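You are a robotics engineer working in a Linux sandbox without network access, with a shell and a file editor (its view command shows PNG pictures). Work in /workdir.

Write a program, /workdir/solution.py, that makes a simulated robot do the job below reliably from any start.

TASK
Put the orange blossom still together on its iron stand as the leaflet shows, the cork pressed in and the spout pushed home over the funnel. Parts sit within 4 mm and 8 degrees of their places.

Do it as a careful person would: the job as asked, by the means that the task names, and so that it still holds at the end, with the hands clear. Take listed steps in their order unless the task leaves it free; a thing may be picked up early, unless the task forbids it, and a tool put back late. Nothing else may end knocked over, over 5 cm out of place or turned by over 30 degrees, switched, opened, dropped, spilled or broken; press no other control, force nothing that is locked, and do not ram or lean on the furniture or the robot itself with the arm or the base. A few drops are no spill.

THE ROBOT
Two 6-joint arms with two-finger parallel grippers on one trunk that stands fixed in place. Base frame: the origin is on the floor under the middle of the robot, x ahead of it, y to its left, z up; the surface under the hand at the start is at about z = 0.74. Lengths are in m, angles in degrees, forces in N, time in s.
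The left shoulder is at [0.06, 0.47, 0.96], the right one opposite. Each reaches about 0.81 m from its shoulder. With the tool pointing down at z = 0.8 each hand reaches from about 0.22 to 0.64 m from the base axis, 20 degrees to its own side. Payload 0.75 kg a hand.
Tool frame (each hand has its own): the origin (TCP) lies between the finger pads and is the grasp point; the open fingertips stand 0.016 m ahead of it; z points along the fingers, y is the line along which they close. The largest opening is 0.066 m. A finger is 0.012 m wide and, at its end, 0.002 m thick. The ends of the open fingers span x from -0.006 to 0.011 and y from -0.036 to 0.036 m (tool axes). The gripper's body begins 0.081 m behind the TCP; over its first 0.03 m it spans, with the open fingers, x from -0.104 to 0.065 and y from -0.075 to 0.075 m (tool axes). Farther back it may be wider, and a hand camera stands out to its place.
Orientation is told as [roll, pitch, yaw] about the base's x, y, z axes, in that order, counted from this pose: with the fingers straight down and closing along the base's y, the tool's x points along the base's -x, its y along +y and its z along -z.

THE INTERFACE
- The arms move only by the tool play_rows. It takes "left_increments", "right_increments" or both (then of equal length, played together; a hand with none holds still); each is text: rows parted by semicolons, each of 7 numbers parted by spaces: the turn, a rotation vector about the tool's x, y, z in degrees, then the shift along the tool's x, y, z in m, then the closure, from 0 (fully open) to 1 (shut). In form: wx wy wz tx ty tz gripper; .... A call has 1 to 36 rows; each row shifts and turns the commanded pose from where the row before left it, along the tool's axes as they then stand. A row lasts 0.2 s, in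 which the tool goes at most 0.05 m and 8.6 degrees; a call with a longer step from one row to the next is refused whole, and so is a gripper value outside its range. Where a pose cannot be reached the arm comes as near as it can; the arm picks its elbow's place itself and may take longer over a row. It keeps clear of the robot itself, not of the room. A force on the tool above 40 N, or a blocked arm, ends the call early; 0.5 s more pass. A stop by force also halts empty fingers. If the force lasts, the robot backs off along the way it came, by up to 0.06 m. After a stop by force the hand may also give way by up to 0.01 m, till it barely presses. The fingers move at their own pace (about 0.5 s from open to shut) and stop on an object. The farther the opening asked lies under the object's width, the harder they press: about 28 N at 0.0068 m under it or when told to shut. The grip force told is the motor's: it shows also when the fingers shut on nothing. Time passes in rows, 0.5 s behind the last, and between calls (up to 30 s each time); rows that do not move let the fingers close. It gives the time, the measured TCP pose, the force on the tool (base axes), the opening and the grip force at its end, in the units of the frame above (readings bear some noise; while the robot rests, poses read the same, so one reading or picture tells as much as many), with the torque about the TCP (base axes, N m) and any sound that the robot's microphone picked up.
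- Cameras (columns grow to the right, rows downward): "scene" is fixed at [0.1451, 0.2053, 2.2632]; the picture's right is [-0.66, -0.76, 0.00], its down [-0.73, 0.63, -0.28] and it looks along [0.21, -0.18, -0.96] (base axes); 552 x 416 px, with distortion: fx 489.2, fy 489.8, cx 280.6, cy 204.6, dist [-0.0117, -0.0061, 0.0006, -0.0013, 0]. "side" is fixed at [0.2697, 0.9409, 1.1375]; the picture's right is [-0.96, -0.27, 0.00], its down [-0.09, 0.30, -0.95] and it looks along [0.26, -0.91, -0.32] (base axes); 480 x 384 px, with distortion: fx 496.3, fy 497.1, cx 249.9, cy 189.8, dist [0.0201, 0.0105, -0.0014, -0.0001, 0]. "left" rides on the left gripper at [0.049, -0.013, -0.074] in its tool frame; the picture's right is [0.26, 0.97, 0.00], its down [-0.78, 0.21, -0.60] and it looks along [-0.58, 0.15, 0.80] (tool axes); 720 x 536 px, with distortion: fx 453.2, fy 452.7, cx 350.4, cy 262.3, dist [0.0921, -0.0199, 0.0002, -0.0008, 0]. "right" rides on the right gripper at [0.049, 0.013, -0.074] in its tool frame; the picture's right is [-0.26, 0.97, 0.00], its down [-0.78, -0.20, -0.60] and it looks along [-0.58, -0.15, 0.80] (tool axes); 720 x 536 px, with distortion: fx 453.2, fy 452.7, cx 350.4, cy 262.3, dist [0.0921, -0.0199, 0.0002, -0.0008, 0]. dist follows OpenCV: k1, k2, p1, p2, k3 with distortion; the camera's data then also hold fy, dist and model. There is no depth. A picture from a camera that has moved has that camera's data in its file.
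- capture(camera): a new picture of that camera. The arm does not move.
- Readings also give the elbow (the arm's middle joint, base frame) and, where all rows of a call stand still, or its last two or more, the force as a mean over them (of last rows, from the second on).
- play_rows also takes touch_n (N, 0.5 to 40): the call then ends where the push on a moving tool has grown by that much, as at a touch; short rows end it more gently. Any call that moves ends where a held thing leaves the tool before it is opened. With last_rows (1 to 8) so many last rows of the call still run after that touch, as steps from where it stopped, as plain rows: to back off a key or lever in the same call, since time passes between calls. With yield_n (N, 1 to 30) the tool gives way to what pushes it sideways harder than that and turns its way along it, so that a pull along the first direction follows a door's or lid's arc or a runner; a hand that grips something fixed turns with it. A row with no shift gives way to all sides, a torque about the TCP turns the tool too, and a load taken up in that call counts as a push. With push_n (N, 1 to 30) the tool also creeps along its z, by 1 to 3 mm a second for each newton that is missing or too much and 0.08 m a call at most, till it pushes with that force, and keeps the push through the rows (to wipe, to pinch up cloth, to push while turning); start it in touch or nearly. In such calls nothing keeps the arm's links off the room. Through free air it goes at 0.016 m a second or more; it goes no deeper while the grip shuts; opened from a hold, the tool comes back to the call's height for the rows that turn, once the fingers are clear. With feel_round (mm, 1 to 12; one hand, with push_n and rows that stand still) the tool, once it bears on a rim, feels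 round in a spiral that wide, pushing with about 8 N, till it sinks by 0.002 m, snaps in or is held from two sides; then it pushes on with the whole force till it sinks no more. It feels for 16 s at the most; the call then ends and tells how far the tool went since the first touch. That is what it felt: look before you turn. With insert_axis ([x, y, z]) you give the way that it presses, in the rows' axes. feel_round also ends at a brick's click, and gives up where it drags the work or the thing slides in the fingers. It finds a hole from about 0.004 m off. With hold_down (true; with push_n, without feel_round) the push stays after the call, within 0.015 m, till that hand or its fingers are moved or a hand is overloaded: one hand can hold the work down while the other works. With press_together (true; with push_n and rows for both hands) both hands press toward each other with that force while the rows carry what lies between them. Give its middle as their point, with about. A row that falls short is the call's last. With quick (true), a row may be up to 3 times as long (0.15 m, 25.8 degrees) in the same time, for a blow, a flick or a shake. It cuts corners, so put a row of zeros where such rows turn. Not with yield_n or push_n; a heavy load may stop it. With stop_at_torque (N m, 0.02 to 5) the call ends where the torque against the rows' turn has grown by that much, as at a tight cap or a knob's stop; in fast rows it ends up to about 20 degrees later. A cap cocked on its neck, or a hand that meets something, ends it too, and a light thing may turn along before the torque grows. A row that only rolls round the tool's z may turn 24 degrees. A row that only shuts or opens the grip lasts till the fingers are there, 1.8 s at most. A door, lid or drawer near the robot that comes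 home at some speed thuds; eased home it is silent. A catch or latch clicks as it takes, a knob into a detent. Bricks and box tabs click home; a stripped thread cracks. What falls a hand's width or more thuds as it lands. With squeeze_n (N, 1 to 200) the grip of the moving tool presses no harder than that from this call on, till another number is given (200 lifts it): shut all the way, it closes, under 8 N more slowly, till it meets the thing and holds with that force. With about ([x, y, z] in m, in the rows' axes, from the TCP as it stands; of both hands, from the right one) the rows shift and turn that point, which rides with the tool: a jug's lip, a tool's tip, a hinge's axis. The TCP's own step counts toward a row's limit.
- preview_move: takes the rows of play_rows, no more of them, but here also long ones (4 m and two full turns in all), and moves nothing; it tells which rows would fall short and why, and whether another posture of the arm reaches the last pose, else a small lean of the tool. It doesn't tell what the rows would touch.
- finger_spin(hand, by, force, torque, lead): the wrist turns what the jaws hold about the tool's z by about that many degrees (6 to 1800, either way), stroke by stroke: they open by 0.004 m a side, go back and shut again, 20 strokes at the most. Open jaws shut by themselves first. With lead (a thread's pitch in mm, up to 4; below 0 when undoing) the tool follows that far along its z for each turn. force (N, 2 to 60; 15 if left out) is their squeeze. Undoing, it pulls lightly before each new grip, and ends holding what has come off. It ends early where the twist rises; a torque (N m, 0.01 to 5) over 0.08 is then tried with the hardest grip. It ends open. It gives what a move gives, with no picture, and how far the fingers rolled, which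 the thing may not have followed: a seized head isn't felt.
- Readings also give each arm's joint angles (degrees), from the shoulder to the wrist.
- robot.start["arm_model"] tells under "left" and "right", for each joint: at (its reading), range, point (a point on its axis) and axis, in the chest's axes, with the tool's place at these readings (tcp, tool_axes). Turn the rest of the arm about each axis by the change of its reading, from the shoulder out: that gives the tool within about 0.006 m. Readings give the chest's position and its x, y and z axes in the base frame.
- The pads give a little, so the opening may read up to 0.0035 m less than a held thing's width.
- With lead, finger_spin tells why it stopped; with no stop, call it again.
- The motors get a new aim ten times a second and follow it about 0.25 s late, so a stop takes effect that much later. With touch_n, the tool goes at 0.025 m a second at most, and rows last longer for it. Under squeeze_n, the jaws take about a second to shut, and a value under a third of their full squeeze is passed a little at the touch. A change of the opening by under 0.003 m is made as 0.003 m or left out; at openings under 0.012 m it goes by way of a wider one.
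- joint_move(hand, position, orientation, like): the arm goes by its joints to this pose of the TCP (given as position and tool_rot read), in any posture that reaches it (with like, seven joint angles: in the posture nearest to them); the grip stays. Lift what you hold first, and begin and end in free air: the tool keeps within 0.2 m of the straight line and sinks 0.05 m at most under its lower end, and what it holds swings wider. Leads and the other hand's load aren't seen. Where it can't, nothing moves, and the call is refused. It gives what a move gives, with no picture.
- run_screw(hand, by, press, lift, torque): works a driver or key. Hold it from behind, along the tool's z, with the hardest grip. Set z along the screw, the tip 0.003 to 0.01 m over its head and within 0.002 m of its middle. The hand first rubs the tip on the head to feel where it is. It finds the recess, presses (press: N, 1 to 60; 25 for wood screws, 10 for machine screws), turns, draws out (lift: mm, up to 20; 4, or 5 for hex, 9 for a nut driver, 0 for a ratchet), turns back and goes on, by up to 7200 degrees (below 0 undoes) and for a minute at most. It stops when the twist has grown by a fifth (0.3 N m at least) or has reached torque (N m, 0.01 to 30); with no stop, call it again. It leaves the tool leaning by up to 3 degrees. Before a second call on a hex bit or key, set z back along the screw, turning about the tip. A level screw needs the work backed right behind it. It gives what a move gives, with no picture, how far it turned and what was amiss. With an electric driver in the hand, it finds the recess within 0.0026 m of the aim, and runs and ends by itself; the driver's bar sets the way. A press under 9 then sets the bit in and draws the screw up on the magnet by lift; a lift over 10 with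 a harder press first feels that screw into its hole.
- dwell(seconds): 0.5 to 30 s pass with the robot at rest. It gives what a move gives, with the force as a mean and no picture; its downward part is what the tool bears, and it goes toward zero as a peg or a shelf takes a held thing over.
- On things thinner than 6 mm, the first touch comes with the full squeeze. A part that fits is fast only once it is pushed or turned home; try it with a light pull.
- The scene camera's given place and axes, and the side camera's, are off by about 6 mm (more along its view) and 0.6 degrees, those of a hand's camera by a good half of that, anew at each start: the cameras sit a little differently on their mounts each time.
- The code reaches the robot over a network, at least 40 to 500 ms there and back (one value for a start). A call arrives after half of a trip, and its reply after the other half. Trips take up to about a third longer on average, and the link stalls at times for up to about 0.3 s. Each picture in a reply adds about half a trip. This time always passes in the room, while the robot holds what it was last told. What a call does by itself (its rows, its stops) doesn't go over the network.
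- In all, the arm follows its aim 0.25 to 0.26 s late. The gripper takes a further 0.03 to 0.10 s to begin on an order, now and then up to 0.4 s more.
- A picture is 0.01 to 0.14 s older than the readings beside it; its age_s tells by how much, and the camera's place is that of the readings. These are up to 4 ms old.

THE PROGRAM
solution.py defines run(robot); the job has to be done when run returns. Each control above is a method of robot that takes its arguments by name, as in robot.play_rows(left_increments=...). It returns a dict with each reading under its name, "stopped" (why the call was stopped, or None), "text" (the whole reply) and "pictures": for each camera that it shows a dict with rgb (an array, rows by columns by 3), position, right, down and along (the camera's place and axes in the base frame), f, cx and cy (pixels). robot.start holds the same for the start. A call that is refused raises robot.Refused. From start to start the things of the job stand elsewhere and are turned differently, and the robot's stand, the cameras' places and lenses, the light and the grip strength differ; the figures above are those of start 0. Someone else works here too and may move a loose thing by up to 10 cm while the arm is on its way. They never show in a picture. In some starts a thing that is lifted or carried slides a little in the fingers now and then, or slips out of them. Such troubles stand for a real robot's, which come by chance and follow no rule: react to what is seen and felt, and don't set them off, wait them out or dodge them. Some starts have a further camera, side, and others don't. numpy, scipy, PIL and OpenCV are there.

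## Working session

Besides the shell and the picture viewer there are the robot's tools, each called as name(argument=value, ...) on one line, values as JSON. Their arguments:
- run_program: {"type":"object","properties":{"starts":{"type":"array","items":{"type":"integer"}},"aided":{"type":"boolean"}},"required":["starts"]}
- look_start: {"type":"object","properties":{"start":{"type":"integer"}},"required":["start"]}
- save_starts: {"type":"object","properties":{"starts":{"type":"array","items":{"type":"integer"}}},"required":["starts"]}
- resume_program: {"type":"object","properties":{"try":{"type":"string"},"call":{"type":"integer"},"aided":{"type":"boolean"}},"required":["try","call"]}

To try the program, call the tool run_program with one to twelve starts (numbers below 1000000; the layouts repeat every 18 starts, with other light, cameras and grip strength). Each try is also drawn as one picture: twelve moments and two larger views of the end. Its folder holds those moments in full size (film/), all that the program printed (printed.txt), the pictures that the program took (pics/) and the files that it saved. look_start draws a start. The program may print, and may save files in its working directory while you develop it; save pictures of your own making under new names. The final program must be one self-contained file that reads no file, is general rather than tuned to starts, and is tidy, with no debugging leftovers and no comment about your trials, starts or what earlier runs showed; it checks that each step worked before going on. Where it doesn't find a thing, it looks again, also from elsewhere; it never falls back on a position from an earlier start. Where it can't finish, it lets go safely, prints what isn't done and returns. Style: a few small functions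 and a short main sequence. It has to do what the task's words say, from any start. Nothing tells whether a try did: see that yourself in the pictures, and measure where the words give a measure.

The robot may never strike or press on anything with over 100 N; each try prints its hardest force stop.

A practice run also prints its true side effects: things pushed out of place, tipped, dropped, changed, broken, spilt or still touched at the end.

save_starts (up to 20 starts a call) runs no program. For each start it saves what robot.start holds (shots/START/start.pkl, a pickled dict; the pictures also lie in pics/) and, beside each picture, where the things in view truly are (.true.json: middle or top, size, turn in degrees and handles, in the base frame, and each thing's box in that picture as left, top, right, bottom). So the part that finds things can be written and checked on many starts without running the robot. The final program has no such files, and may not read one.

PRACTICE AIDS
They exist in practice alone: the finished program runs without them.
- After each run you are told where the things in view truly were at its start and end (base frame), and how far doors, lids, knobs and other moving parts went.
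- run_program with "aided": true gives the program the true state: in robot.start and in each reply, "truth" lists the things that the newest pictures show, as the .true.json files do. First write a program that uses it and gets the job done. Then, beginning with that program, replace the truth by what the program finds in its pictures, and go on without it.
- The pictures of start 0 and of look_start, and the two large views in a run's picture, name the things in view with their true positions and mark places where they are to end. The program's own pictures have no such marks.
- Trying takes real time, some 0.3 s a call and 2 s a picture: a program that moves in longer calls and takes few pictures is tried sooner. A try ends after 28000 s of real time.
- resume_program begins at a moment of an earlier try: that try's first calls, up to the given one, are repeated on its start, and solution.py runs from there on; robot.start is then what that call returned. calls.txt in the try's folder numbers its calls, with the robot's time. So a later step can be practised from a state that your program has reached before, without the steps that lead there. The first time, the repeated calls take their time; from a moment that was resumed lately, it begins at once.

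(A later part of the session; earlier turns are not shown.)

```bash
cd /workdir; cat src/j_hands.py src/k0_press.py src/k_seat.py
```

```text
# ---------------------------------------------------------------- finding, taking and leaving parts

def survey(bench):
    """Looks for the parts that are lost: first where they were, then all over the table."""
    wanted = [bench.parts[name] for name in ("stand", *ORDER)]
    spots = [(*part.middle()[:2], 0.38) for part in wanted if part.lost and part.middle()[2] > 0]
    spots += [(x, y * side, reach) for x, reach in ((0.4, 0.45), (0.6, 0.45), (0.5, 0.33)) for side in (1, -1) for y in (0.5, 0.25, 0.02)]
    bench.surveyed = False
    for x, y, reach in spots:
        if any(part.lost for part in wanted) or bench.top is None and x < 0.5:
            arm = bench.arms[int(y < 0)]
            bench.park(bench.other(arm))
            bench.watch(arm, np.array([x, y, TABLE]), reach, 70)
            bench.look(arm)
    bench.surveyed = True


def misfit(part, at):
    """How far a part is off a pose: its middle across and along the vertical, and its turn where that shows."""
    off = part.middle() - apply(at, part.shape.middle)
    return norm(off[:2]), off[2], max(angle(part.at[:3, i], at[:3, i]) for i in ((2,) if part.round else (0, 2)))


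def inspect(bench, part):
    """Finds a part on the table afresh and from close by, till two findings agree."""
    for _ in range(4):
        if part.lost:
            survey(bench)
        if not part.lost:
            before, arm = part.at, bench.arms[int(part.middle()[1] < 0)]
            along = [heading(way * before[:3, 0]) for way in (1, -1) if part.name == "cooler"]
            bench.park(bench.other(arm))
            bench.watch(arm, part.middle(), 0.2 + 1.3 * part.shape.radius, 55, along)
            part.lost = True
            bench.look(arm)
            across, _, turned = misfit(part, before)
            if not part.lost and across < 0.012 and turned < 12:
                return
    raise Trouble(f"the {part.name} can't be found")


def sight(bench, arm, part):
    """Makes sure that a part is still where it was, and finds its place more exactly."""
    before = part.at
    if part not in bench.look(arm) or misfit(part, before)[0] > 0.02:
        raise Trouble(f"the {part.name} isn't where it was")


def take(bench, arm, part, grip):
    """Closes the hand on a part."""
    bench.park(bench.other(arm))
    arm.opening = min(part.kind.width / 1000 + TAKING, WIDEST)
    bench.travel(arm, part.at @ grip @ STANDOFF)
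    sight(bench, arm, part)
    bench.move({arm: part.at @ grip @ mm(0, 0, -22)}, 0.01, 0.003, tries=2)
    sight(bench, arm, part)
    bench.move({arm: part.at @ grip @ mm(0, 0, -8)}, 0.006)
    bench.move({arm: part.at @ grip}, within=0.002, tries=3)
    bench.grip(arm, 0)
    arm.hold(part, grip)
    if not arm.holds():
        raise Trouble(f"the fingers missed the {part.name}")


def lift(bench, arm, way=0.03 * UP):
    """Lifts the part just taken, and sees how it hangs in the fingers."""
    bench.move({arm: shifted(arm.tool.at, way)}, 0.006, 0.008, tries=3)
    arm.tool.loosen(WOBBLE)
    if not arm.holds():
        raise Trouble(f"the {arm.held.name} didn't come along")
    bench.look(arm)


def let_go(bench, arm, support):
    """Gives the part's weight to its support, opens the fingers and draws back."""
    part = arm.held
    bench.relax(arm)
    part.put(support, inv(support.at) @ part.at if support else part.at, spread(2, (1.5, 1.5, 0 if part.round else 2)))
    arm.held = None
    arm.tool.loosen(WOBBLE)
    bench.grip(arm, min(part.kind.width / 1000, arm.gap + 0.002) + LEAVING)
    back_off(bench, arm)


def back_off(bench, arm):
    """Draws the fingers back from what lies between them."""
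    tool = arm.tool.at
    rise = 0.012 * (UP - tool[2, 1] * tool[:3, 1])
    bench.follow({arm: strung(arm.solve(np.array([tool, shifted(tool @ mm(0, 0, -6), rise), shifted(tool @ STANDOFF, rise)])), 0.008)})


def set_down(bench, arm, at):
    """Puts the held part down on the table."""
    bench.travel(arm, shifted(at, 0.035 * UP) @ arm.grip)
    arm.pad.loosen(SLIP / 2)
    bench.look(arm)
    bench.move({arm: shifted(at, 0.01 * UP) @ arm.grip}, 0.008, 0.003, tries=2)
    for height in (0.003, -0.003, -0.003):
        bench.move({arm: shifted(at, height * UP) @ arm.grip}, 0.003)
    let_go(bench, arm, None)
    bench.look(arm)


# ---------------------------------------------------------------- pushing parts home

HARDEST = 35   # N, as the motors tell it
TIP = mm(4, 0, 16)


def press(bench, way, pusher, prop=None):
    """Pushes harder and harder till something snaps home. A second arm may push back, so that the work keeps its place."""
    starts = {arm: arm.tool.at for arm in (pusher, prop) if arm}
    bench.snapped = False
    for _ in range(45):
        gone = {arm: (arm.tool.at - start)[:3, 3] @ way for arm, start in starts.items()}
        if bench.snapped or gone[pusher] > 0.012 or -pusher.force @ way > HARDEST:
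            break
        drift = np.mean(list(gone.values())) if prop else 0
        bench.move({arm: shifted(start, way * (gone[arm] - drift + (0.003 if arm is pusher else -0.003)))
                    for arm, start in starts.items()}, 0.002)
    bench.relax(*starts)
    return bench.snapped


def press_cork(bench, cork):
    """Presses the cork home from above, with the fingertips; tells whether it snapped in."""
    if not sits(bench, cork):
        persist(bench, cork, fit)
    tools = mm(0, 0, 27) @ pointing(*grid(range(0, 360, 15), (0, 10, 20, 30), (0, 180))) @ inv(TIP)
    room = Room(bench, [cork])
    eases = {arm: np.minimum(*(ease_of(arm, cork.at @ mm(0, 0, z) @ tools, 0.03, room) for z in (0, 40))) - 0.5 * tools[:, 2, 2]
             for arm in bench.arms}
    arm = max(eases, key=lambda arm: eases[arm].max())
    tool = tools[eases[arm].argmax()]
    bench.park(bench.other(arm))
    arm.opening = 0.03
    bench.travel(arm, cork.at @ mm(0, 0, 40) @ tool)
    sight(bench, arm, cork)
    bench.move({arm: cork.at @ mm(0, 0, 14) @ tool}, 0.008, 0.003, tries=2)
    sight(bench, arm, cork)
    bench.grip(arm, 0.004)
    bench.move({arm: cork.at @ mm(0, 0, 5) @ tool}, within=0.002, tries=3)
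    arm.bare_sag = arm.sag
    snapped = press(bench, -UP, arm)
    bench.move({arm: shifted(arm.tool.at, 0.04 * UP)}, 0.008)
    settle(cork)
    return snapped


def brace(bench, arm, cooler):
    """Sets the open fingers against the cooler's wall, opposite the stub."""
    tilt, spin = grid(range(45, 91, 5), (0, 180))
    props = mm(-57, 0, 34) @ pointing(0, tilt, spin) @ mm(0, 0, -16)
    room = Room(bench, [cooler, bench.parts["cork"]], bench.other(arm))
    ease = np.minimum(*(ease_of(arm, cooler.at @ mm(back, 0, 0) @ props, WIDEST, room) for back in (0, -55)))
    prop = props[np.argmax(ease + tilt / 300)]
    arm.opening = WIDEST
    bench.travel(arm, cooler.at @ mm(-55, 0, 0) @ prop)
    for back in (-25, -8):
        bench.look(arm)
        bench.move({arm: cooler.at @ mm(back, 0, 0) @ prop}, 0.008, 0.003, tries=2)
    bench.look(arm)
    bench.move({arm: cooler.at @ mm(-3, 0, 0) @ prop}, 0.002, tries=2)
    arm.bare_sag = arm.sag
    bench.move({arm: cooler.at @ prop}, 0.002)


def push_spout(bench, arm):
    """Pushes the held spout home against the other hand; tells whether it snapped on."""
    cooler, helper = bench.parts["cooler"], bench.other(arm)
    brace(bench, helper, cooler)
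    way = -cooler.at[:3, 0]
    snapped = press(bench, way, arm, helper)
    bench.move({helper: shifted(helper.tool.at, 0.055 * way)}, 0.008)
    return snapped


# ---------------------------------------------------------------- seating parts


class Seating:
    """Brings a held part into its seat, under the other hand's camera."""

    def __init__(self, bench, leg):
        self.bench, self.leg, self.arm, self.helper, self.part = bench, leg, leg.arm, bench.other(leg.arm), leg.arm.held
        entry = self.part.kind.seat[:3, :3] @ self.part.kind.entry[:3, 3]
        self.way, self.depth, self.bearings = unit(entry), norm(entry), []

    def target(self, off):
        """The part's pose that far short of its seat."""
        return self.leg.support.at @ pose(off * self.way) @ self.leg.local

    def offset(self):
        """How far the part's foot is short of its seat, and how far beside the way to it."""
        off = apply(inv(self.leg.support.at), self.part.at[:3, 3]) - self.leg.local[:3, 3]
        return off @ self.way, norm(np.cross(off, self.way))

    def advance(self, off, pace=0.003):
        self.bench.move({self.arm: self.target(off) @ self.arm.grip}, pace)

    def watch(self, off):
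        """Takes the other hand's camera to a new view of the part's foot."""
        reach = 0.15 + 1.3 * self.part.shape.radius
        self.bearings.append(self.bench.watch(self.helper, self.target(off)[:3, 3], reach, 25, self.bearings[-2:]))

    def look(self, slip=SLIP / 4):
        """Finds the part and its support with both hands' cameras, allowing for a slide in the fingers."""
        for more in (1, 4, 10):
            self.arm.pad.loosen(slip * more)
            seen = self.bench.look(self.helper) + self.bench.look(self.arm)
            if not self.arm.holds():
                break
            if self.part in seen:
                return
        raise Trouble(f"the {self.part.name} doesn't show in the hand")

    def line_up(self):
        """Holds the part just off its entry, as seen from two sides."""
        for off, slip in ((0.016, SLIP / 2), (0.007, SLIP / 4)):
            self.watch(self.depth + off)
            self.look(slip)
            self.advance(self.depth + off, 0.006)
        for _ in range(5):
            self.look()
            along, across = self.offset()
            if across < 0.0014 and along < self.depth + 0.009:
                return
            self.advance(self.depth + 0.005)

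    def lower(self, till=-0.002):
        """Moves the part in by short steps, till it goes no farther."""
        stuck = 0
        for _ in range(30):
            before = self.offset()[0]
            self.advance(max(before - (0.006 if before > self.depth - 0.008 else 0.01), till))
            stuck = stuck + 1 if before - self.offset()[0] < 0.0015 else 0
            if stuck == 2 or self.offset()[0] < till + 0.0007:
                break
        self.arm.tool.loosen(WOBBLE / 2)

    def rise(self, off):
        self.bench.relax(self.arm)
        self.bench.move({self.arm: shifted(self.arm.tool.at, self.leg.support.at[:3, :3] @ self.way * (off - self.offset()[0]))})

    def run(self):
        """Seats the part and lets it go once it is seen to sit."""
        self.bench.travel(self.arm, self.target(self.depth + 0.03) @ self.arm.grip)
        along = np.inf
        for attempt in range(5):
            if along > self.depth - 0.004:
                self.line_up()
            self.lower()
            self.look(SLIP / 2)
            if self.part.name in PRESSED and self.offset()[0] < self.depth - 0.002:
                self.push_home()
                self.look(SLIP / 2)
            along, across = self.offset()
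            if along < 0.0025 and across < 0.002 + 0.0005 * attempt and misfit(self.part, self.target(0))[2] < 5:
                return self.leave()
            if self.part.name not in PRESSED or along > self.depth - 0.004:
                self.rise(0.005 if along < 0.0025 else self.depth + 0.016)
                along = self.offset()[0]
        raise Trouble(f"the {self.part.name} doesn't go into its seat")

    def leave(self):
        part = self.part
        let_go(self.bench, self.arm, self.leg.support)
        seen = self.bench.look(self.helper) + self.bench.look(self.arm)
        if part not in seen:
            raise Trouble(f"the {part.name} doesn't show in its seat")


def sits(bench, part):
    """Whether a part is in its seat. If so, it is from now on taken to stand square there."""
    support, seat = bench.parts[part.kind.support], part.kind.seat
    across, height, turned = misfit(part, support.at @ seat)
    if part.parent is not support or across > 0.0035 or not -0.005 < height < 0.003 or turned > 6:
        return False
    settle(part)
    return True


def settle(part):
    """Takes a part in its seat and those under it to stand square, but perhaps nudged a little."""
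    if part.parent:
        settle(part.parent)
        seat = part.kind.seat
        shift = np.clip(apply(part.local, part.shape.middle) - apply(seat, part.shape.middle), -0.0025, 0.0025) * (1, 1, 0)
        yaw = 0 if part.round else heading(part.local[:3, 0])
        part.put(part.parent, shifted(seat @ turn(2, yaw), shift), spread((1.2, 1.2, 0.3), (0.15, 0.15, 0 if part.round else 1.5)))


def carry(bench, part, leg):
    if leg.ease < 0.1:
        raise Trouble(f"no hand can carry the {part.name}")
    take(bench, leg.arm, part, leg.grip)
    lift(bench, leg.arm)
    if leg.support:
        Seating(bench, leg).run()
    else:
        set_down(bench, leg.arm, leg.local)


def put_aside(bench, part, keep_off):
    inspect(bench, part)
    carry(bench, part, Planner(bench, part).aside(keep_off))
    return True


def fit(bench, part):
    """Carries a part to its seat, or a stage nearer; tells whether it sits."""
    if sits(bench, part):
        return True
    hindering, keep_off = Planner(bench, part).hindrances()
    for other in hindering:
        persist(bench, other, put_aside, keep_off)
    if part.parent is None:
        inspect(bench, part)
    carry(bench, part, Planner(bench, part).plan())
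    return sits(bench, part)
```

```bash
cd /workdir; cat src/l_stand.py src/m_main.py dev/hook.py dev/x6.py dev/x7.py
```

```text
# ---------------------------------------------------------------- sliding the stand to where both arms reach it

BOILER_AT, STAND_HEADING = 0.49 + 0.005j, np.radians(85)   # places on the table are complex numbers here
GYRATION = 0.075                                           # of the stand's friction on the table
# Ways of shifting the stand, as arrays over many of them: its place and heading so far, the cost, which
# parts it sweeps, and for each pull the arm, the grip, and the places and headings along it.
Ways = namedtuple("Ways", "place yaw cost swept arms grips places yaws")


def some(ways, which):
    return Ways(*(values[which] for values in ways))


def stand_poses(place, yaw):
    return pose(np.stack([place.real, place.imag, np.full(place.shape, TABLE)], -1)) @ turn(2, np.degrees(yaw))


def pulled(place, yaw, pin, stroke, steps=10):
    """The places and headings of the stand while a pin on it is pulled straight."""
    track = [(place, yaw)]
    for _ in range(steps):
        lever = pin * np.exp(1j * yaw)
        yaw = yaw + (lever.conj() * stroke / steps).imag / (GYRATION ** 2 + abs(lever) ** 2)
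        place = place + lever + stroke / steps - pin * np.exp(1j * yaw)
        track.append((place, yaw))
    return (np.stack(values, -1) for values in zip(*track))


class Shifting:
    """Searches for the fewest pulls that bring the stand into place, with the fewest parts to put aside."""

    def __init__(self, bench, fixed):
        self.bench, self.stand, self.rng = bench, bench.parts["stand"], np.random.default_rng(0)
        self.others = [part for part in bench.parts.values() if part is not self.stand and not part.lost]
        self.spots = np.array([complex(*part.middle()[:2]) for part in self.others])
        self.radii = np.array([np.percentile(np.linalg.norm((part.skin() - part.middle())[:, :2], axis=1), 98) for part in self.others])
        self.tops = np.array([part.skin()[:, 2].max() for part in self.others])
        self.late = np.array([part.name in ORDER[-3:] for part in self.others])
        self.fixed = np.array([part.name in fixed for part in self.others])
        self.bother = 0.7 + 1.5 * ((self.tops > TABLE + 0.06) & ~self.late)
        x = self.stand.skin()[:, 0]
        self.limits = min(bench.top[0][0], x.min() - 0.005), max(bench.top[1][0], x.max() + 0.005)
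        self.grips = self.stand.kind.grips
        self.usable = [np.flatnonzero(hand_room(arm, self.stand, 0.025, TABLE) > 0.4) for arm in bench.arms]

    def gaps(self, place, yaw):
        """The room between the stand and each of the other things."""
        q = (self.spots - place[..., None]) * np.exp(-1j * yaw[..., None])
        x = np.clip(q.real, -0.1, 0.1)
        return np.hypot(q.real - x, np.maximum(abs(q.imag) - 0.0257 + 0.0816 * x, 0)) - 0.0295 - self.radii

    def misplacement(self, ways):
        off = ways.place + SEATS[0] / 1000 * np.exp(1j * ways.yaw) - BOILER_AT
        return (off.real / 0.025) ** 2 + (off.imag / 0.035) ** 2 + (wrap(np.degrees(ways.yaw - STAND_HEADING)) / 20) ** 2

    def in_the_way(self, ways):
        """The parts that are swept, or would be left too near a seat."""
        big, small = (ways.place + x / 1000 * np.exp(1j * ways.yaw) for x in SEATS)
        crowding = (abs(self.spots - big[..., None]) < 0.15) | (abs(self.spots - small[..., None]) < self.radii + 0.06) & self.late
        return (ways.swept | crowding) & ~self.fixed

    def reaches(self, arms, tools):
        return np.where(arms, *(arm.leeway(arm.solve(tools)) for arm in self.bench.arms[::-1])) > 6

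    def within_limits(self, places, yaws):
        corners = np.array([-0.1 - 0.034j, -0.1 + 0.034j, 0.1 - 0.018j, 0.1 + 0.018j])
        x = (places[..., None] + np.exp(1j * yaws)[..., None] * corners).real
        return (x.min((1, 2)) - 0.03 > self.limits[0]) & (x.max((1, 2)) + 0.03 < self.limits[1])

    @staticmethod
    def hands(tools):
        """Balls that hold the hand, with room to spare, as it comes, pulls and leaves: their places and radii."""
        hand = hand_balls(0, 0.03)[np.r_[1:FINGER_BALLS:3, FINGER_BALLS:FINGER_BALLS + 11]]
        return apply(np.concatenate([tools, tools[:, [0, -1]] @ STANDOFF], 1), hand[:, :3]), hand[:, 3] + 0.7 * hand[:, 4] + 0.004

    def sweeps(self, places, yaws, tools):
        """Which of the other things the stand or the hand would come too near in each pull."""
        gaps, margin = self.gaps(places, yaws), 0.008 + 0.08 * abs(places - places[:, :1])[..., None]
        swept = (gaps < np.minimum(gaps[:, :1] - 0.002, margin)).any(1)
        balls, room = self.hands(tools)
        flat = balls[..., :2] @ (1, 1j)
        for k, (spot, radius, top) in enumerate(zip(self.spots, self.radii, self.tops)):
            swept[:, k] |= ((abs(flat - spot) < radius + room) & (balls[..., 2] < top + room)).any((1, 2))
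        return swept

    def random_pulls(self, ways, count):
        """Pulls that start from the ways and head more or less for the goal: which way, arm, grip, pin and stroke."""
        rng, i, arms = self.rng, self.rng.integers(len(ways.cost), size=2 * count), np.repeat((0, 1), count)
        grips = np.concatenate([rng.choice(usable, count) for usable in self.usable])
        able = self.reaches(arms, stand_poses(ways.place[i], ways.yaw[i]) @ self.grips[grips])
        i, arms, grips = (np.repeat(values[able], 3) for values in (i, arms, grips))
        pins = (self.grips @ PAD)[grips, :2, 3] @ (1, 1j)
        direct = BOILER_AT + (pins - SEATS[0] / 1000) * np.exp(1j * STAND_HEADING) - ways.place[i] - pins * np.exp(1j * ways.yaw[i])
        stray = rng.choice((0.012, 0.03, 0.1), len(i))
        return i, arms, grips, pins, direct * (1 - 8 * stray * rng.random(len(i))) + stray * (rng.normal(size=(len(i), 2)) @ (1, 1j))

    def extend(self, ways):
        """Many ways that are one pull longer."""
        i, arms, grips, pins, strokes = self.random_pulls(ways, 20000)
        places, yaws = pulled(ways.place[i], ways.yaw[i], pins, strokes)
        tools = stand_poses(places[:, ::5], yaws[:, ::5]) @ self.grips[grips, None]
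        able = self.reaches(arms[:, None], tools).all(1) & self.within_limits(places, yaws)
        i, arms, grips, strokes, places, yaws, tools = (values[able] for values in (i, arms, grips, strokes, places, yaws, tools))
        swept = ways.swept[i] | self.sweeps(places, yaws, tools)
        history = (np.concatenate([old[i], new[:, None]], 1) for old, new in zip(ways[4:], (arms, grips, places, yaws)))
        longer = Ways(places[:, -1], yaws[:, -1], ways.cost[i] + 1 + 2 * abs(strokes), swept, *history)
        return some(longer, ~(swept & self.fixed).any(1))

    def plan(self):
        """The best way found, as a single one of Ways."""
        at, none = self.stand.at, np.zeros((1, 0), int)
        ways = Ways(np.array([complex(*at[:2, 3])]), np.radians([heading(at[:3, 0])]), np.zeros(1),
                    np.zeros((1, len(self.others)), bool), none, none, np.zeros((1, 0, 11)), np.zeros((1, 0, 11)))
        found = []
        for pulls in range(6):
            total = ways.cost + self.misplacement(ways) + self.in_the_way(ways) @ self.bother
            found += [(total[i], some(ways, i)) for i in np.argsort(total)[:1]]
            if not len(total) or pulls == 5 or min(cost for cost, _ in found) < pulls + 1.2:
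                return min(found, key=lambda way: way[0])[1]
            ways = some(ways, np.argsort(ways.cost + 0.6 * np.sqrt(self.misplacement(ways)) + 0.7 * ways.swept @ self.bother))
            ways = self.extend(some(ways, distinct(ways.place.real // 0.015, ways.place.imag // 0.015, ways.yaw // 0.15)[:300]))

    def keep_off(self, way):
        """Points where no part should be put."""
        outline = thinned(self.stand.shape.skin, 0.015) * 1.1
        tracks = stand_poses(np.append(way.places, way.place), np.append(way.yaws, way.yaw))
        hands = self.hands(stand_poses(way.places, way.yaws) @ self.grips[way.grips, None])
        seats = apply(tracks[-1], [(x / 1000, 0, 0) for x in SEATS])
        return [apply(tracks, outline * (1, 1, 0)).reshape(-1, 3), under(*hands), under(seats, np.array([0.13, 0.055]))]

    def blocking(self, way):
        """The parts to put aside, the tallest first."""
        return sorted(itertools.compress(self.others, self.in_the_way(way)), key=lambda part: -part.skin()[:, 2].max())

    def stuck(self, way):
        """The names of those among them for which there is no room."""
        before, names = self.bench.doubt.save(), []
        for part in self.blocking(way):
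            leg = Planner(self.bench, part).aside(self.keep_off(way))
            if leg.ease < DOABLE:
                names.append(part.name)
            else:
                part.local = leg.local
        self.bench.doubt.restore(before)
        return names


def plan_shift(bench):
    """The way of the stand, the parts to put aside first, and where they must not go."""
    fixed = [*BLOCKS]
    while True:
        shifting = Shifting(bench, fixed)
        way = shifting.plan()
        stuck = shifting.stuck(way)
        if not stuck:
            return way, shifting.blocking(way), shifting.keep_off(way)
        fixed += stuck


def pull(bench, arm, grip, track):
    """Slides the stand along a track, held by the rim of a seat."""
    take(bench, arm, bench.parts["stand"], grip)
    for at in (*track[1:], track[-1]):
        bench.move({arm: at @ grip}, 0.006)
    let_go(bench, arm, None)


def shift_stand(bench, stand):
    """Clears the stand's way and gives it one pull; tells whether it is in place."""
    inspect(bench, stand)
    way, blocking, keep_off = plan_shift(bench)
    for part in blocking:
        persist(bench, part, put_aside, keep_off)
    if len(way.arms):
        pull(bench, bench.arms[way.arms[0]], stand.kind.grips[way.grips[0]], stand_poses(way.places[0], way.yaws[0]))
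    return not len(way.arms)


# ---------------------------------------------------------------- the job

def recover(bench, part):
    """Gets the hands free and clear after a step went wrong, and finds out where the part is."""
    for arm in bench.arms:
        if arm.holds() and part.name != "stand":
            bench.relax(arm)
            lift(bench, arm)
            planner = Planner(bench, part)
            set_down(bench, arm, planner.resting(arm))
        elif arm.held or arm.opening < WIDEST:
            if arm.held:
                part.put(None, part.at, 0)
                part.lost, arm.held = True, None
            bench.relax(arm)
            bench.grip(arm, max(arm.opening, arm.gap + LEAVING))
            back_off(bench, arm)


def persist(bench, part, step, *details):
    """Repeats a step with a part till it tells that it is done, and sorts out what goes wrong meanwhile."""
    for _ in range(10):
        try:
            if step(bench, part, *details):
                return
        except Trouble as why:
            log(f"Trying again: {why}.")
            recover(bench, part)
    raise Trouble(f"the {part.name} could not be placed")


def get_ready(bench):
    for arm in bench.arms:
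        bench.calibrate(arm)
    survey(bench)
    covered = np.vstack([part.skin() for part in bench.parts.values() if not part.lost])
    bench.top = free_top(bench.robot.start["pictures"]["scene"], covered)
import pickle,time,base64,zlib,traceback
np.set_printoptions(precision=1,suppress=True,linewidth=200,sign=' ')
class Dev:
    limit=1300; calls=0; pics=0; t0=time.time(); truth={}; clock=0; f=open('log.txt','w'); tape=[]; force={}; errs={}
def log(*a):
    print('%3d %4.0f'%(Dev.calls,Dev.clock),*a,file=Dev.f,flush=True)
class Rec:
    def __init__(s,r): s.r=r; s.start=r.start; s.Refused=r.Refused
    def __getattr__(s,n):
        def f(**k):
            d=getattr(s.r,n)(**k); Dev.calls+=1; Dev.clock=d.get('clock',Dev.clock)
            if 'truth' in d and n=='capture': Dev.truth={TRUE_NAMES[t['name']]:t for t in (d['truth']['things'] if isinstance(d['truth'],dict) else d['truth']) if t['name'] in TRUE_NAMES}
            for h in('left','right'):
                if h+'_contact_force' in d: Dev.force[h]=np.array(d[h+'_contact_force'])
            for key in d:
                if 'sound' in key or 'heard' in key: log('SOUND',key,d[key])
            if d.get('stopped'): log('STOP',d['stopped'])
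            Dev.last=d; Dev.tape.append(('reply',Dev.calls,n,k,{a:v for a,v in d.items() if a not in('pictures','text','truth')}))
            if Dev.calls>Dev.limit: raise SystemError('call limit')
            return d
        return f
def snapshot(b):
    T=b.doubt.things
    return dict(P=b.doubt.P.astype('f8'),things=[(T.index(t.parent) if t.parent else None,t.local) for t in T],lost={k:p.lost for k,p in b.parts.items()},
        arms=[dict(aim=a.aim,sag=a.sag,bare_sag=a.bare_sag,slack=a.slack,opening=a.opening,gap=a.gap,held=a.held and a.held.name,read=a.joints.read) for a in b.arms],
        top=getattr(b,'top',None),surveyed=b.surveyed,calls=Dev.calls,pics=Dev.pics)
def revive(b,s):
    while len(b.doubt.things)<len(s['things']): Thing(b.doubt)
    T=b.doubt.things; b.doubt.P=s['P'].copy()
    for t,(p,l) in zip(T,s['things']): t.parent,t.local=(None if p is None else T[p]),l
    for k,v in s['lost'].items(): b.parts[k].lost=v
    for a,d in zip(b.arms,s['arms']):
        d=dict(d); a.joints.read=d.pop('read'); h=d.pop('held'); a.held=h and b.parts[h]; a.__dict__.update(d)
    b.top=s['top']; b.surveyed=s['surveyed']; Dev.calls=s['calls']; Dev.pics=s['pics']
def mark(b,name):
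    pickle.dump(snapshot(b),open('snap_%04d.pkl'%Dev.calls,'wb')); log('=====',name); name in('end','inspect') and pickle.dump(Dev.tape,open('tape.pkl','wb'))
def _hook(b,arm,view,scores,shown,lost):
    Dev.pics+=1; sc=b.scenery(arm)
    im=overlay(view,sc[:-1],sc); nm=lambda t:getattr(t,'name','f')
    txt=' '.join('%s %.2f'%(nm(t)[:5],s) for t,s in scores.items())+''.join(' +'+p.name for p in lost if not p.lost)
    label(im,'%d %s '%(Dev.calls,arm.name[0])+txt); cv2.imwrite('o%04d.jpg'%Dev.calls,im,[1,85])
    extra=''
    if any(p.lost for p in lost): extra+=' LOST '+','.join(p.name for p in lost if p.lost)
    Dev.errs.update({k:1000*(b.parts[k].middle()-apply(b.parts[k].at,b.parts[k].shape.middle)+apply(b.parts[k].at,np.array(CENTRES[k])/1000)-t['centre']) for k,t in Dev.truth.items() if not b.parts[k].lost})
    p=getattr(Dev,'part',None)
    if p is not None and p.name in Dev.truth and not p.lost:
        t=Dev.truth[p.name]; extra+=' | err %s tilt %.1f/%.1f'%(Dev.errs[p.name],angle(p.at[:3,2],UP),t['tilt'])
        if p.name in('cooler','spout','stand'): extra+=' yaw %.1f/%.1f'%(heading(p.at[:3,0]),t['yaw'])
        s=p.kind.support
        if s in Dev.errs and norm((p.middle()-b.parts[s].middle())[:2])<0.16:
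            extra+=' rel %s'%(Dev.errs[p.name]-Dev.errs[s])
    if p is not None and p.kind.support and not p.lost:
        o=p.middle()-apply(b.parts[p.kind.support].at@p.kind.seat,p.shape.middle)
        if norm(o)<0.1: extra+=' off %s'%(1000*o)
    for a in b.arms:
        if a.held is not None: c=change(PAD,a.pad.local); extra+=' pad %s'%np.r_[c[:3]*1000,np.degrees(c[3:])]
    log('look',arm.name[0],txt+extra)
    pic=Dev.last['pictures'][arm.name]; cam=pose(pic['position'],np.c_[pic['right'],pic['down'],pic['along']])
    Dev.tape.append(('look',Dev.calls,arm.name,view.lens.at,{k:p.at for k,p in b.parts.items() if not p.lost},[f.at for a in b.arms for f in a.fingers],sc[-1].balls,
        {k:v for k,v in pic.items() if k!='rgb'},cam,links(arm.side,arm.joints.read)[6],{nm(t):s for t,s in scores.items()},Dev.truth,[a.held and a.held.name for a in b.arms]))
    cv2.imwrite('r%04d.png'%Dev.calls,pic['rgb'][:,:,::-1])
Bench.hook=_hook
def _wrap(cls,name,after=None,before=None):
    f=getattr(cls,name) if cls else globals()[name]
    def g(*a,**k):
        if before: before(*a,**k)
        r=f(*a,**k)
        if after: after(r,*a,**k)
        return r
    if cls: setattr(cls,name,g)
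    else: globals()[name]=g
def _followed(r,b,paths,**k):
  for arm,path in paths.items():
    want=b.arms and arm.joints.parent.at@links(arm.side,path[-1])[6]@arm.tool.local; c=change(want,arm.tool.at)
    log('  go',arm.name[0],len(path),'at',np.round(arm.tool.at[:3,3]*1000).astype(int),'miss',c[:3]*1000,'%.1fd'%np.degrees(norm(c[3:])),'sag',arm.sag,'F',arm.force,'gap %.1f'%(arm.gap*1000))
_wrap(Bench,'follow',_followed)
def _played(r,b,paths,**k):
    for a,p in paths.items(): Dev.tape.append(('play',Dev.calls,a.name,joints_for(a.side,a.aim),a.joints.read.copy(),np.array(p)-a.joints.local,a.held and a.held.name,Dev.force[a.name],Dev.clock))
_wrap(Bench,'play',_played)
_wrap(Bench,'grip',lambda r,b,arm,*a,**k:log('grip',arm.name[0],'gap %.1f'%(arm.gap*1000),'force',Dev.last[arm.name+'_gripper_force']))
def _carry(b,part,leg):
    Dev.part=part
    if leg.arm is None: return log('LEG none')
    T=part.at@leg.grip; E=(leg.support.at if leg.support else UPRIGHT)@leg.local@leg.grip
    log('LEG',part.name,leg.arm.name,'ease %.2f'%leg.ease,'to',leg.support.name if leg.support else leg.local[:2,3]*1000,'tilt %.0f az %.0f -> tilt %.0f az %.0f'%(angle(T[:3,2],-UP),heading(T[:3,2]),angle(E[:3,2],-UP),heading(E[:3,2])))
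_wrap(None,'carry',None,_carry)
for _n in('take','set_down','let_go','inspect','recover'): _wrap(None,_n,None,lambda b,*a,_n=_n,**k:mark(b,_n))
for _n in('press','brace','press_cork'): _wrap(None,_n,None,lambda b,*a,_n=_n,**k:mark(b,_n))
for _n in('run','lower','rise'): _wrap(Seating,_n,None,lambda s,*a,_n=_n,**k:mark(s.bench,'seat.'+_n))
_wrap(Seating,'look',lambda r,s,*a:log('offset %.1f %.1f turned %.1f'%(*(1000*np.array(s.offset())),misfit(s.part,s.target(0))[2])))
def _part(b,p,*a): Dev.part=p
_wrap(None,'inspect',None,_part)
def _sat(r,b,p):
    if p.parent: log('SITS',p.name,r,'%.1f %.1f %.1f'%tuple(np.array(misfit(p,b.parts[p.kind.support].at@p.kind.seat))*(1000,1000,1)))
_wrap(None,'sits',_sat)
def _pull(b,arm,grip,track):
    Dev.part=b.parts['stand']; log('LEG pull',arm.name,*['%s %.0f'%(1000*t[:2,3],heading(t[:3,0])) for t in track[[0,-1]]])
_wrap(None,'pull',None,_pull)
def begin(robot):
    r=Rec(robot); b=Bench(r)
    if 'SNAP' in globals(): revive(b,pickle.loads(zlib.decompress(base64.b64decode(SNAP[min(SNAP,key=lambda t:abs(t-robot.start['clock']))]))))
    return b
def run(robot):
    b=begin(robot)
    try:
        if b.top is None: get_ready(b)
        if b.parts['boiler'].parent is None: persist(b,b.parts['stand'],shift_stand)
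        for name in ORDER:
            Dev.part=b.parts[name]; persist(b,b.parts[name],fit)
        for a in b.arms: b.park(a)
        print('done')
    except Exception: log(traceback.format_exc()); print(traceback.format_exc()[-300:])
    mark(b,'end')
def tell(b,arm):
    b.robot.capture(camera=arm.name)
    log('TRUE',' | '.join('%s %s y%s t%s'%(k[:4],np.array(Dev.truth[k]['centre'])*1000,Dev.truth[k]['yaw'],Dev.truth[k]['tilt']) for k in (Dev.part.name,'cooler','pan','boiler','stand') if k in Dev.truth))
def run(robot):
    b=begin(robot); L,R=b.arms
    try:
        if L.held:
            Dev.part=L.held; settle(b.parts['cooler'])
            ok=push_spout(b,L); log('snapped',ok); tell(b,R)
            let_go(b,L,b.parts['cooler']); settle(b.parts['cooler']); b.look(L); b.look(R); sits(b,Dev.part); tell(b,L)
        else:
            Dev.part=c=b.parts['cork']; settle(c); ok=press_cork(b,c); log('snapped',ok); tell(b,R)
        print(ok)
    except Exception: log(traceback.format_exc()); print(traceback.format_exc()[-300:])
    mark(b,'end')
```

```bash
cd /workdir; ls runs/019_start13 runs/019_start13/film; cat runs/019_start13/printed.txt | tail -20; cat dev/tr.py dev/lg.sh dev/mo.py; ls runs | tail -12
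```

```text
runs/019_start13:
calls.txt
film
film.png
log.txt
o0669.jpg
o0671.jpg
o0673.jpg
pics
printed.txt
r0669.png
r0671.png
r0673.png
snap_0666.pkl
snap_0675.pkl
snap_0691.pkl
solution.py
tape.pkl

runs/019_start13/film:
00_0s.png
01_47s.png
02_91s.png
03_146s.png
04_211s.png
05_314s.png
06_461s.png
07_640s.png
08_881s.png
09_1036s.png
10_1219s.png
11_1369s.png

    ~~~~~~~~~^^^^^^^
  File "solution.py", line 1997, in g
    r=f(*a,**k)
  File "solution.py", line 939, in play
    raise Trouble(f"the arm stopped ({cut_short})")
<run_path>.Trouble: the arm stopped (stopped in row 3 (left hand): the arm was blocked; the commanded pose is now the measured one)

import sys,pickle,numpy as np
run,a,b=sys.argv[1],int(sys.argv[2]),int(sys.argv[3]); names=sys.argv[4:]
last=None
for t in pickle.load(open(f'/workdir/runs/{run}/tape.pkl','rb')):
    if t[0]=='look' and a<=t[1]<=b:
        s=' | '.join('%s %s y%s t%s'%(k[:4],' '.join('%.1f'%(1000*v) for v in t[11][k]['centre']),t[11][k]['yaw'],t[11][k]['tilt']) for k in names if k in t[11])
        if s!=last: print(t[1],s)
        last=s
#!/bin/bash
# lg.sh run from to : log lines between two call numbers
awk -v a=$2 -v b=$3 '$1+0>=a && $1+0<=b && $1 ~ /^[0-9]+$/' runs/$1/log.txt | sed -E 's/sag \[[^]]*\] //; s/\[ +/[/g; s/ +/ /g' | cut -c1-${4:-230}
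import sys,cv2,os,numpy as np
run,sc=sys.argv[1],float(sys.argv[2])
fs=['/workdir/runs/%s/%s'%(run,('r%04d.png'%int(c[1:]) if c[0]=='r' else 'o%04d.jpg'%int(c))) for c in sys.argv[3:]]
print('missing',[f[-9:] for f in fs if not os.path.exists(f)])
ims=[cv2.resize(cv2.imread(f),None,fx=sc,fy=sc,interpolation=cv2.INTER_AREA) for f in fs if os.path.exists(f)]
cols=min(len(ims),2 if sc>0.7 else 3 if sc>0.5 else 4)
ims+=[0*ims[0]]*(-len(ims)%cols)
cv2.imwrite('/workdir/v/m.png',np.vstack([np.hstack(ims[i:i+cols]) for i in range(0,len(ims),cols)]))
014_start17
015_start13
015_start17
016_start17
017_start17
018_start11
018_start13
018_start15
018_start3
018_start7
018_start8
019_start13
```

```bash
cd /workdir; bash dev/lg.sh 018_start13 640 720 230 | grep -v "^.*look" | head -70; python3 dev/tr.py 018_start13 640 720 spout cooler | head -40
```

```text
640 1282 go l 6 at [342 121 786] miss [-0.8 1.6 -2.2] 0.4d F [-0.2 0.2 -4.7] gap 15.8
641 1282 ===== seat.run
643 1294 go l 44 at [511 164 927] miss [-0.6 2.8 -1. ] 0.8d F [0.8 -1.5 2. ] gap 15.8
644 1301 go r 29 at [371 84 1008] miss [-3.3 3.8 -16.4] 2.0d F [-0.2 -0.1 1.8] gap 66.0
646 1301 offset 68.3 3.2 turned 0.8
647 1304 go l 3 at [510 146 930] miss [1.5 -1.7 1.3] 0.3d F [-2.2 4.5 1.8] gap 15.8
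648 1308 go r 14 at [363 107 1022] miss [-2.8 2.9 -0.6] 0.3d F [0.3 4. 2.3] gap 66.0
650 1308 offset 49.5 2.3 turned 0.6
651 1311 go l 2 at [506 139 926] miss [-0.8 0.1 -1.7] 0.4d F [-3.1 3.1 2.1] gap 15.8
653 1311 offset 42.8 2.2 turned 0.6
654 1313 go l 1 at [506 137 928] miss [0.2 0.3 0.6] 0.4d F [-1.3 3.3 2.8] gap 15.8
656 1313 offset 41.1 0.9 turned 0.6
656 1313 ===== seat.lower
657 1316 go l 2 at [505 130 927] miss [-0.1 -1.1 -0.5] 0.2d F [-2.7 3.5 1.9] gap 15.8
658 1317 go l 3 at [505 127 928] miss [1.3 2.6 0.2] 0.1d F [-3.1 5.9 3.2] gap 15.8
659 1318 go l 3 at [504 120 928] miss [0.4 -1.1 0.2] 0.3d F [-2. 4.1 2.9] gap 15.8
660 1320 go l 4 at [502 110 927] miss [0.6 -0.8 0.3] 0.5d F [-1. 4.2 4.4] gap 15.8
661 1321 go l 4 at [499 102 928] miss [0.4 1.8 0.5] 0.3d F [0.8 4.7 5.2] gap 15.8
662 1322 go l 3 at [498 96 928] miss [0.4 0.9 0.4] 0.5d F [-1.9 5.7 6.3] gap 15.8
663 1323 go l 1 at [498 95 927] miss [0.1 0.6 0.1] 0.4d F [1.7 1.3 3.7] gap 15.8
664 1324 go l 1 at [498 95 927] miss [0. 0.4 -0.1] 0.3d F [4. -1.1 4.4] gap 15.8
666 1324 offset 0.5 0.5 turned 0.6
666 1324 ===== seat.brace
668 1341 go r 54 at [468 -132 929] miss [3.5 -4.6 3.6] 0.8d F [-4.5 -1.7 2.8] gap 66.0
670 1344 go r 5 at [469 -96 929] miss [-0.9 1.3 1. ] 0.5d F [-4.2 -3.2 2.4] gap 66.0
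672 1346 go r 2 at [475 -82 928] miss [1.7 -0.6 -0.3] 0.1d F [-4.8 -2.7 2.7] gap 66.0
674 1348 go r 3 at [474 -75 928] miss [-0.2 1.3 0.7] 0.1d F [-3.2 -3. 2.3] gap 66.0
675 1348 go r 1 at [474 -74 927] miss [-0.4 -0.3 -0.3] 0.0d F [-4. -3.1 1.5] gap 66.0
675 1348 ===== seat.press
676 1350 go l 2 at [497 93 927] miss [0.7 1.8 -0.1] 0.5d F [-3.4 10.1 6.6] gap 15.8
676 1350 go r 2 at [476 -73 927] miss [0.8 0.2 -0.3] 0.1d F [-5.2 -5.8 1.5] gap 66.0
676 1350 press [-1. 0.4] 9.313248319872455 -6.677944033475813 None
678 1353 go r 7 at [463 -125 928] miss [-0.9 2.3 1. ] 0.3d F [5. 2.1 -4.3] gap 66.0
679 1359 go r 27 at [505 -166 1020] miss [1.1 -4.3 -2.8] 0.7d F [-6.8 -2.9 -1.8] gap 66.0
681 1359 offset 0.2 3.0 turned 1.1
681 1359 ===== seat.lower
682 1363 go l 2 at [497 95 927] miss [1.7 2.4 -0.9] 0.8d F [4.2 -2.3 4. ] gap 15.8
683 1364 go l 2 at [496 95 927] miss [0.8 2.4 -0.6] 0.2d F [3.9 -0.5 2.2] gap 15.8
685 1364 offset -0.0 1.4 turned 0.6
685 1364 ===== seat.brace
686 1372 go r 27 at [458 -126 929] miss [-2.9 1.4 1.1] 0.6d F [-4.6 -2.1 2.4] gap 66.0
688 1375 go r 4 at [469 -99 927] miss [1.6 -1.4 -0.7] 0.3d F [-4.8 -3.2 1.6] gap 66.0
690 1376 go r 3 at [471 -82 927] miss [-0.6 -0.1 -0.7] 0.2d F [-3.6 -2.6 2.2] gap 66.0
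692 1378 go r 3 at [473 -76 927] miss [0.8 0.4 -0.7] 0.1d F [-4.5 -2.4 1.4] gap 66.0
693 1380 go r 2 at [473 -75 927] miss [0.8 -1.9 -0.5] 0.2d F [-7.9 -10.4 3.6] gap 66.0
693 1380 ===== seat.press
694 1380 go l 2 at [498 95 927] miss [2.6 3. -0.7] 0.6d F [-3.1 8.2 3.9] gap 15.8
694 1380 go r 2 at [474 -75 927] miss [1.6 -1.2 -0.8] 0.5d F [-5.2 -7.8 3. ] gap 66.0
694 1380 press [1. 2.4] 7.482628024401786 -8.629453182771396 None
695 1382 go l 2 at [497 95 927] miss [2. 2.7 -0.8] 0.7d F [5.8 0.4 -0.5] gap 15.8
695 1382 go r 2 at [474 -75 927] miss [1.4 -1. -0.6] 0.2d F [-3.9 -6.3 0.8] gap 66.0
695 1382 press [1.1 2. ] 1.502621052813764 -6.92523186852736 None
696 1383 go l 2 at [496 96 927] miss [1. 2.9 -0.5] 0.5d F [8.1 1.4 -0.8] gap 15.8
696 1383 go r 2 at [474 -74 927] miss [1.2 -0.7 -0.6] 0.1d F [-0.9 -7.2 -0.2] gap 66.0
696 1383 press [1.3 0.8] 2.923363929886879 -7.240162056066327 None
697 1384 go l 2 at [496 96 927] miss [0.8 2.7 -0.3] 0.4d F [0.1 11.4 -0.3] gap 15.8
697 1384 go r 2 at [473 -74 927] miss [0.8 -0.8 -0.7] 0.1d F [5.7 -4.1 -3.4] gap 66.0
697 1384 press [1.1 0.5] 11.20417881391763 -2.9557206074675757 None
698 1385 go l 2 at [496 95 927] miss [1.5 2.3 -0.7] 0.4d F [-3.3 16.4 4.4] gap 15.8
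698 1385 go r 2 at [473 -75 927] miss [0.6 -1.4 -0.9] 0.3d F [5.2 -5.8 -3.8] gap 66.0
698 1385 press [0.7 1.3] 15.49523669804206 -4.723232711911731 None
699 1386 go l 2 at [497 95 927] miss [2. 2.1 -0.8] 0.4d F [0.3 13.6 1.2] gap 15.8
699 1386 go r 2 at [471 -74 927] miss [-1.1 -0.6 -0.6] 0.4d F [-2.8 -11. -4. ] gap 66.0
699 1386 press [0.2 1.9] 13.413491968601756 -11.364463604273856 None
700 1387 go l 2 at [497 95 927] miss [2.2 2.7 -0.8] 0.4d F [4.6 11.9 -1.7] gap 15.8
700 1387 go r 2 at [471 -74 927] miss [-1.5 -0. -0.3] 0.5d F [-6.9 -15.6 -1.3] gap 66.0
700 1387 press [0.3 2. ] 12.548071343014806 -16.644705344652657 None
701 1388 go l 2 at [497 95 927] miss [2.3 2.8 -0.9] 0.5d F [6.5 11.5 -3.3] gap 15.8
701 1388 go r 2 at [471 -73 927] miss [-1.3 0.4 -0.5] 0.3d F [-10.5 -18.7 3.2] gap 66.0
701 1388 press [0.5 2.2] 12.50775406712765 -20.342566436129207 None
641 spou 343.0 97.0 776.0 y-111.0 t90 | cool 488.0 2.0 947.0 y79.0 t0
645 spou 521.0 175.0 914.0 y79.0 t1 | cool 488.0 2.0 947.0 y79.0 t0
649 spou 520.0 156.0 919.0 y78.0 t1 | cool 488.0 2.0 947.0 y79.0 t0
652 spou 516.0 150.0 916.0 y78.0 t1 | cool 488.0 2.0 947.0 y79.0 t0
655 spou 517.0 149.0 918.0 y79.0 t1 | cool 488.0 2.0 947.0 y79.0 t0
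665 spou 509.0 107.0 917.0 y78.0 t1 | cool 487.0 0.0 947.0 y79.0 t0
669 spou 508.0 106.0 917.0 y78.0 t0 | cool 487.0 -1.0 947.0 y79.0 t0
680 spou 511.0 104.0 917.0 y78.0 t0 | cool 488.0 -2.0 947.0 y78.0 t0
681 spou 511.0 104.0 917.0 y78.0 t0 | cool 488.0 -2.0 947.0 y77.0 t0
684 spou 509.0 105.0 917.0 y78.0 t1 | cool 487.0 -2.0 947.0 y78.0 t0
687 spou 508.0 105.0 917.0 y78.0 t1 | cool 486.0 -2.0 947.0 y79.0 t0
713 spou 508.0 103.0 920.0 y79.0 t1 | cool 486.0 -4.0 948.0 y78.0 t1
717 spou 507.0 101.0 923.0 y78.0 t1 | cool 485.0 -6.0 950.0 y79.0 t2
718 spou 507.0 101.0 924.0 y78.0 t1 | cool 484.0 -7.0 950.0 y79.0 t2
```

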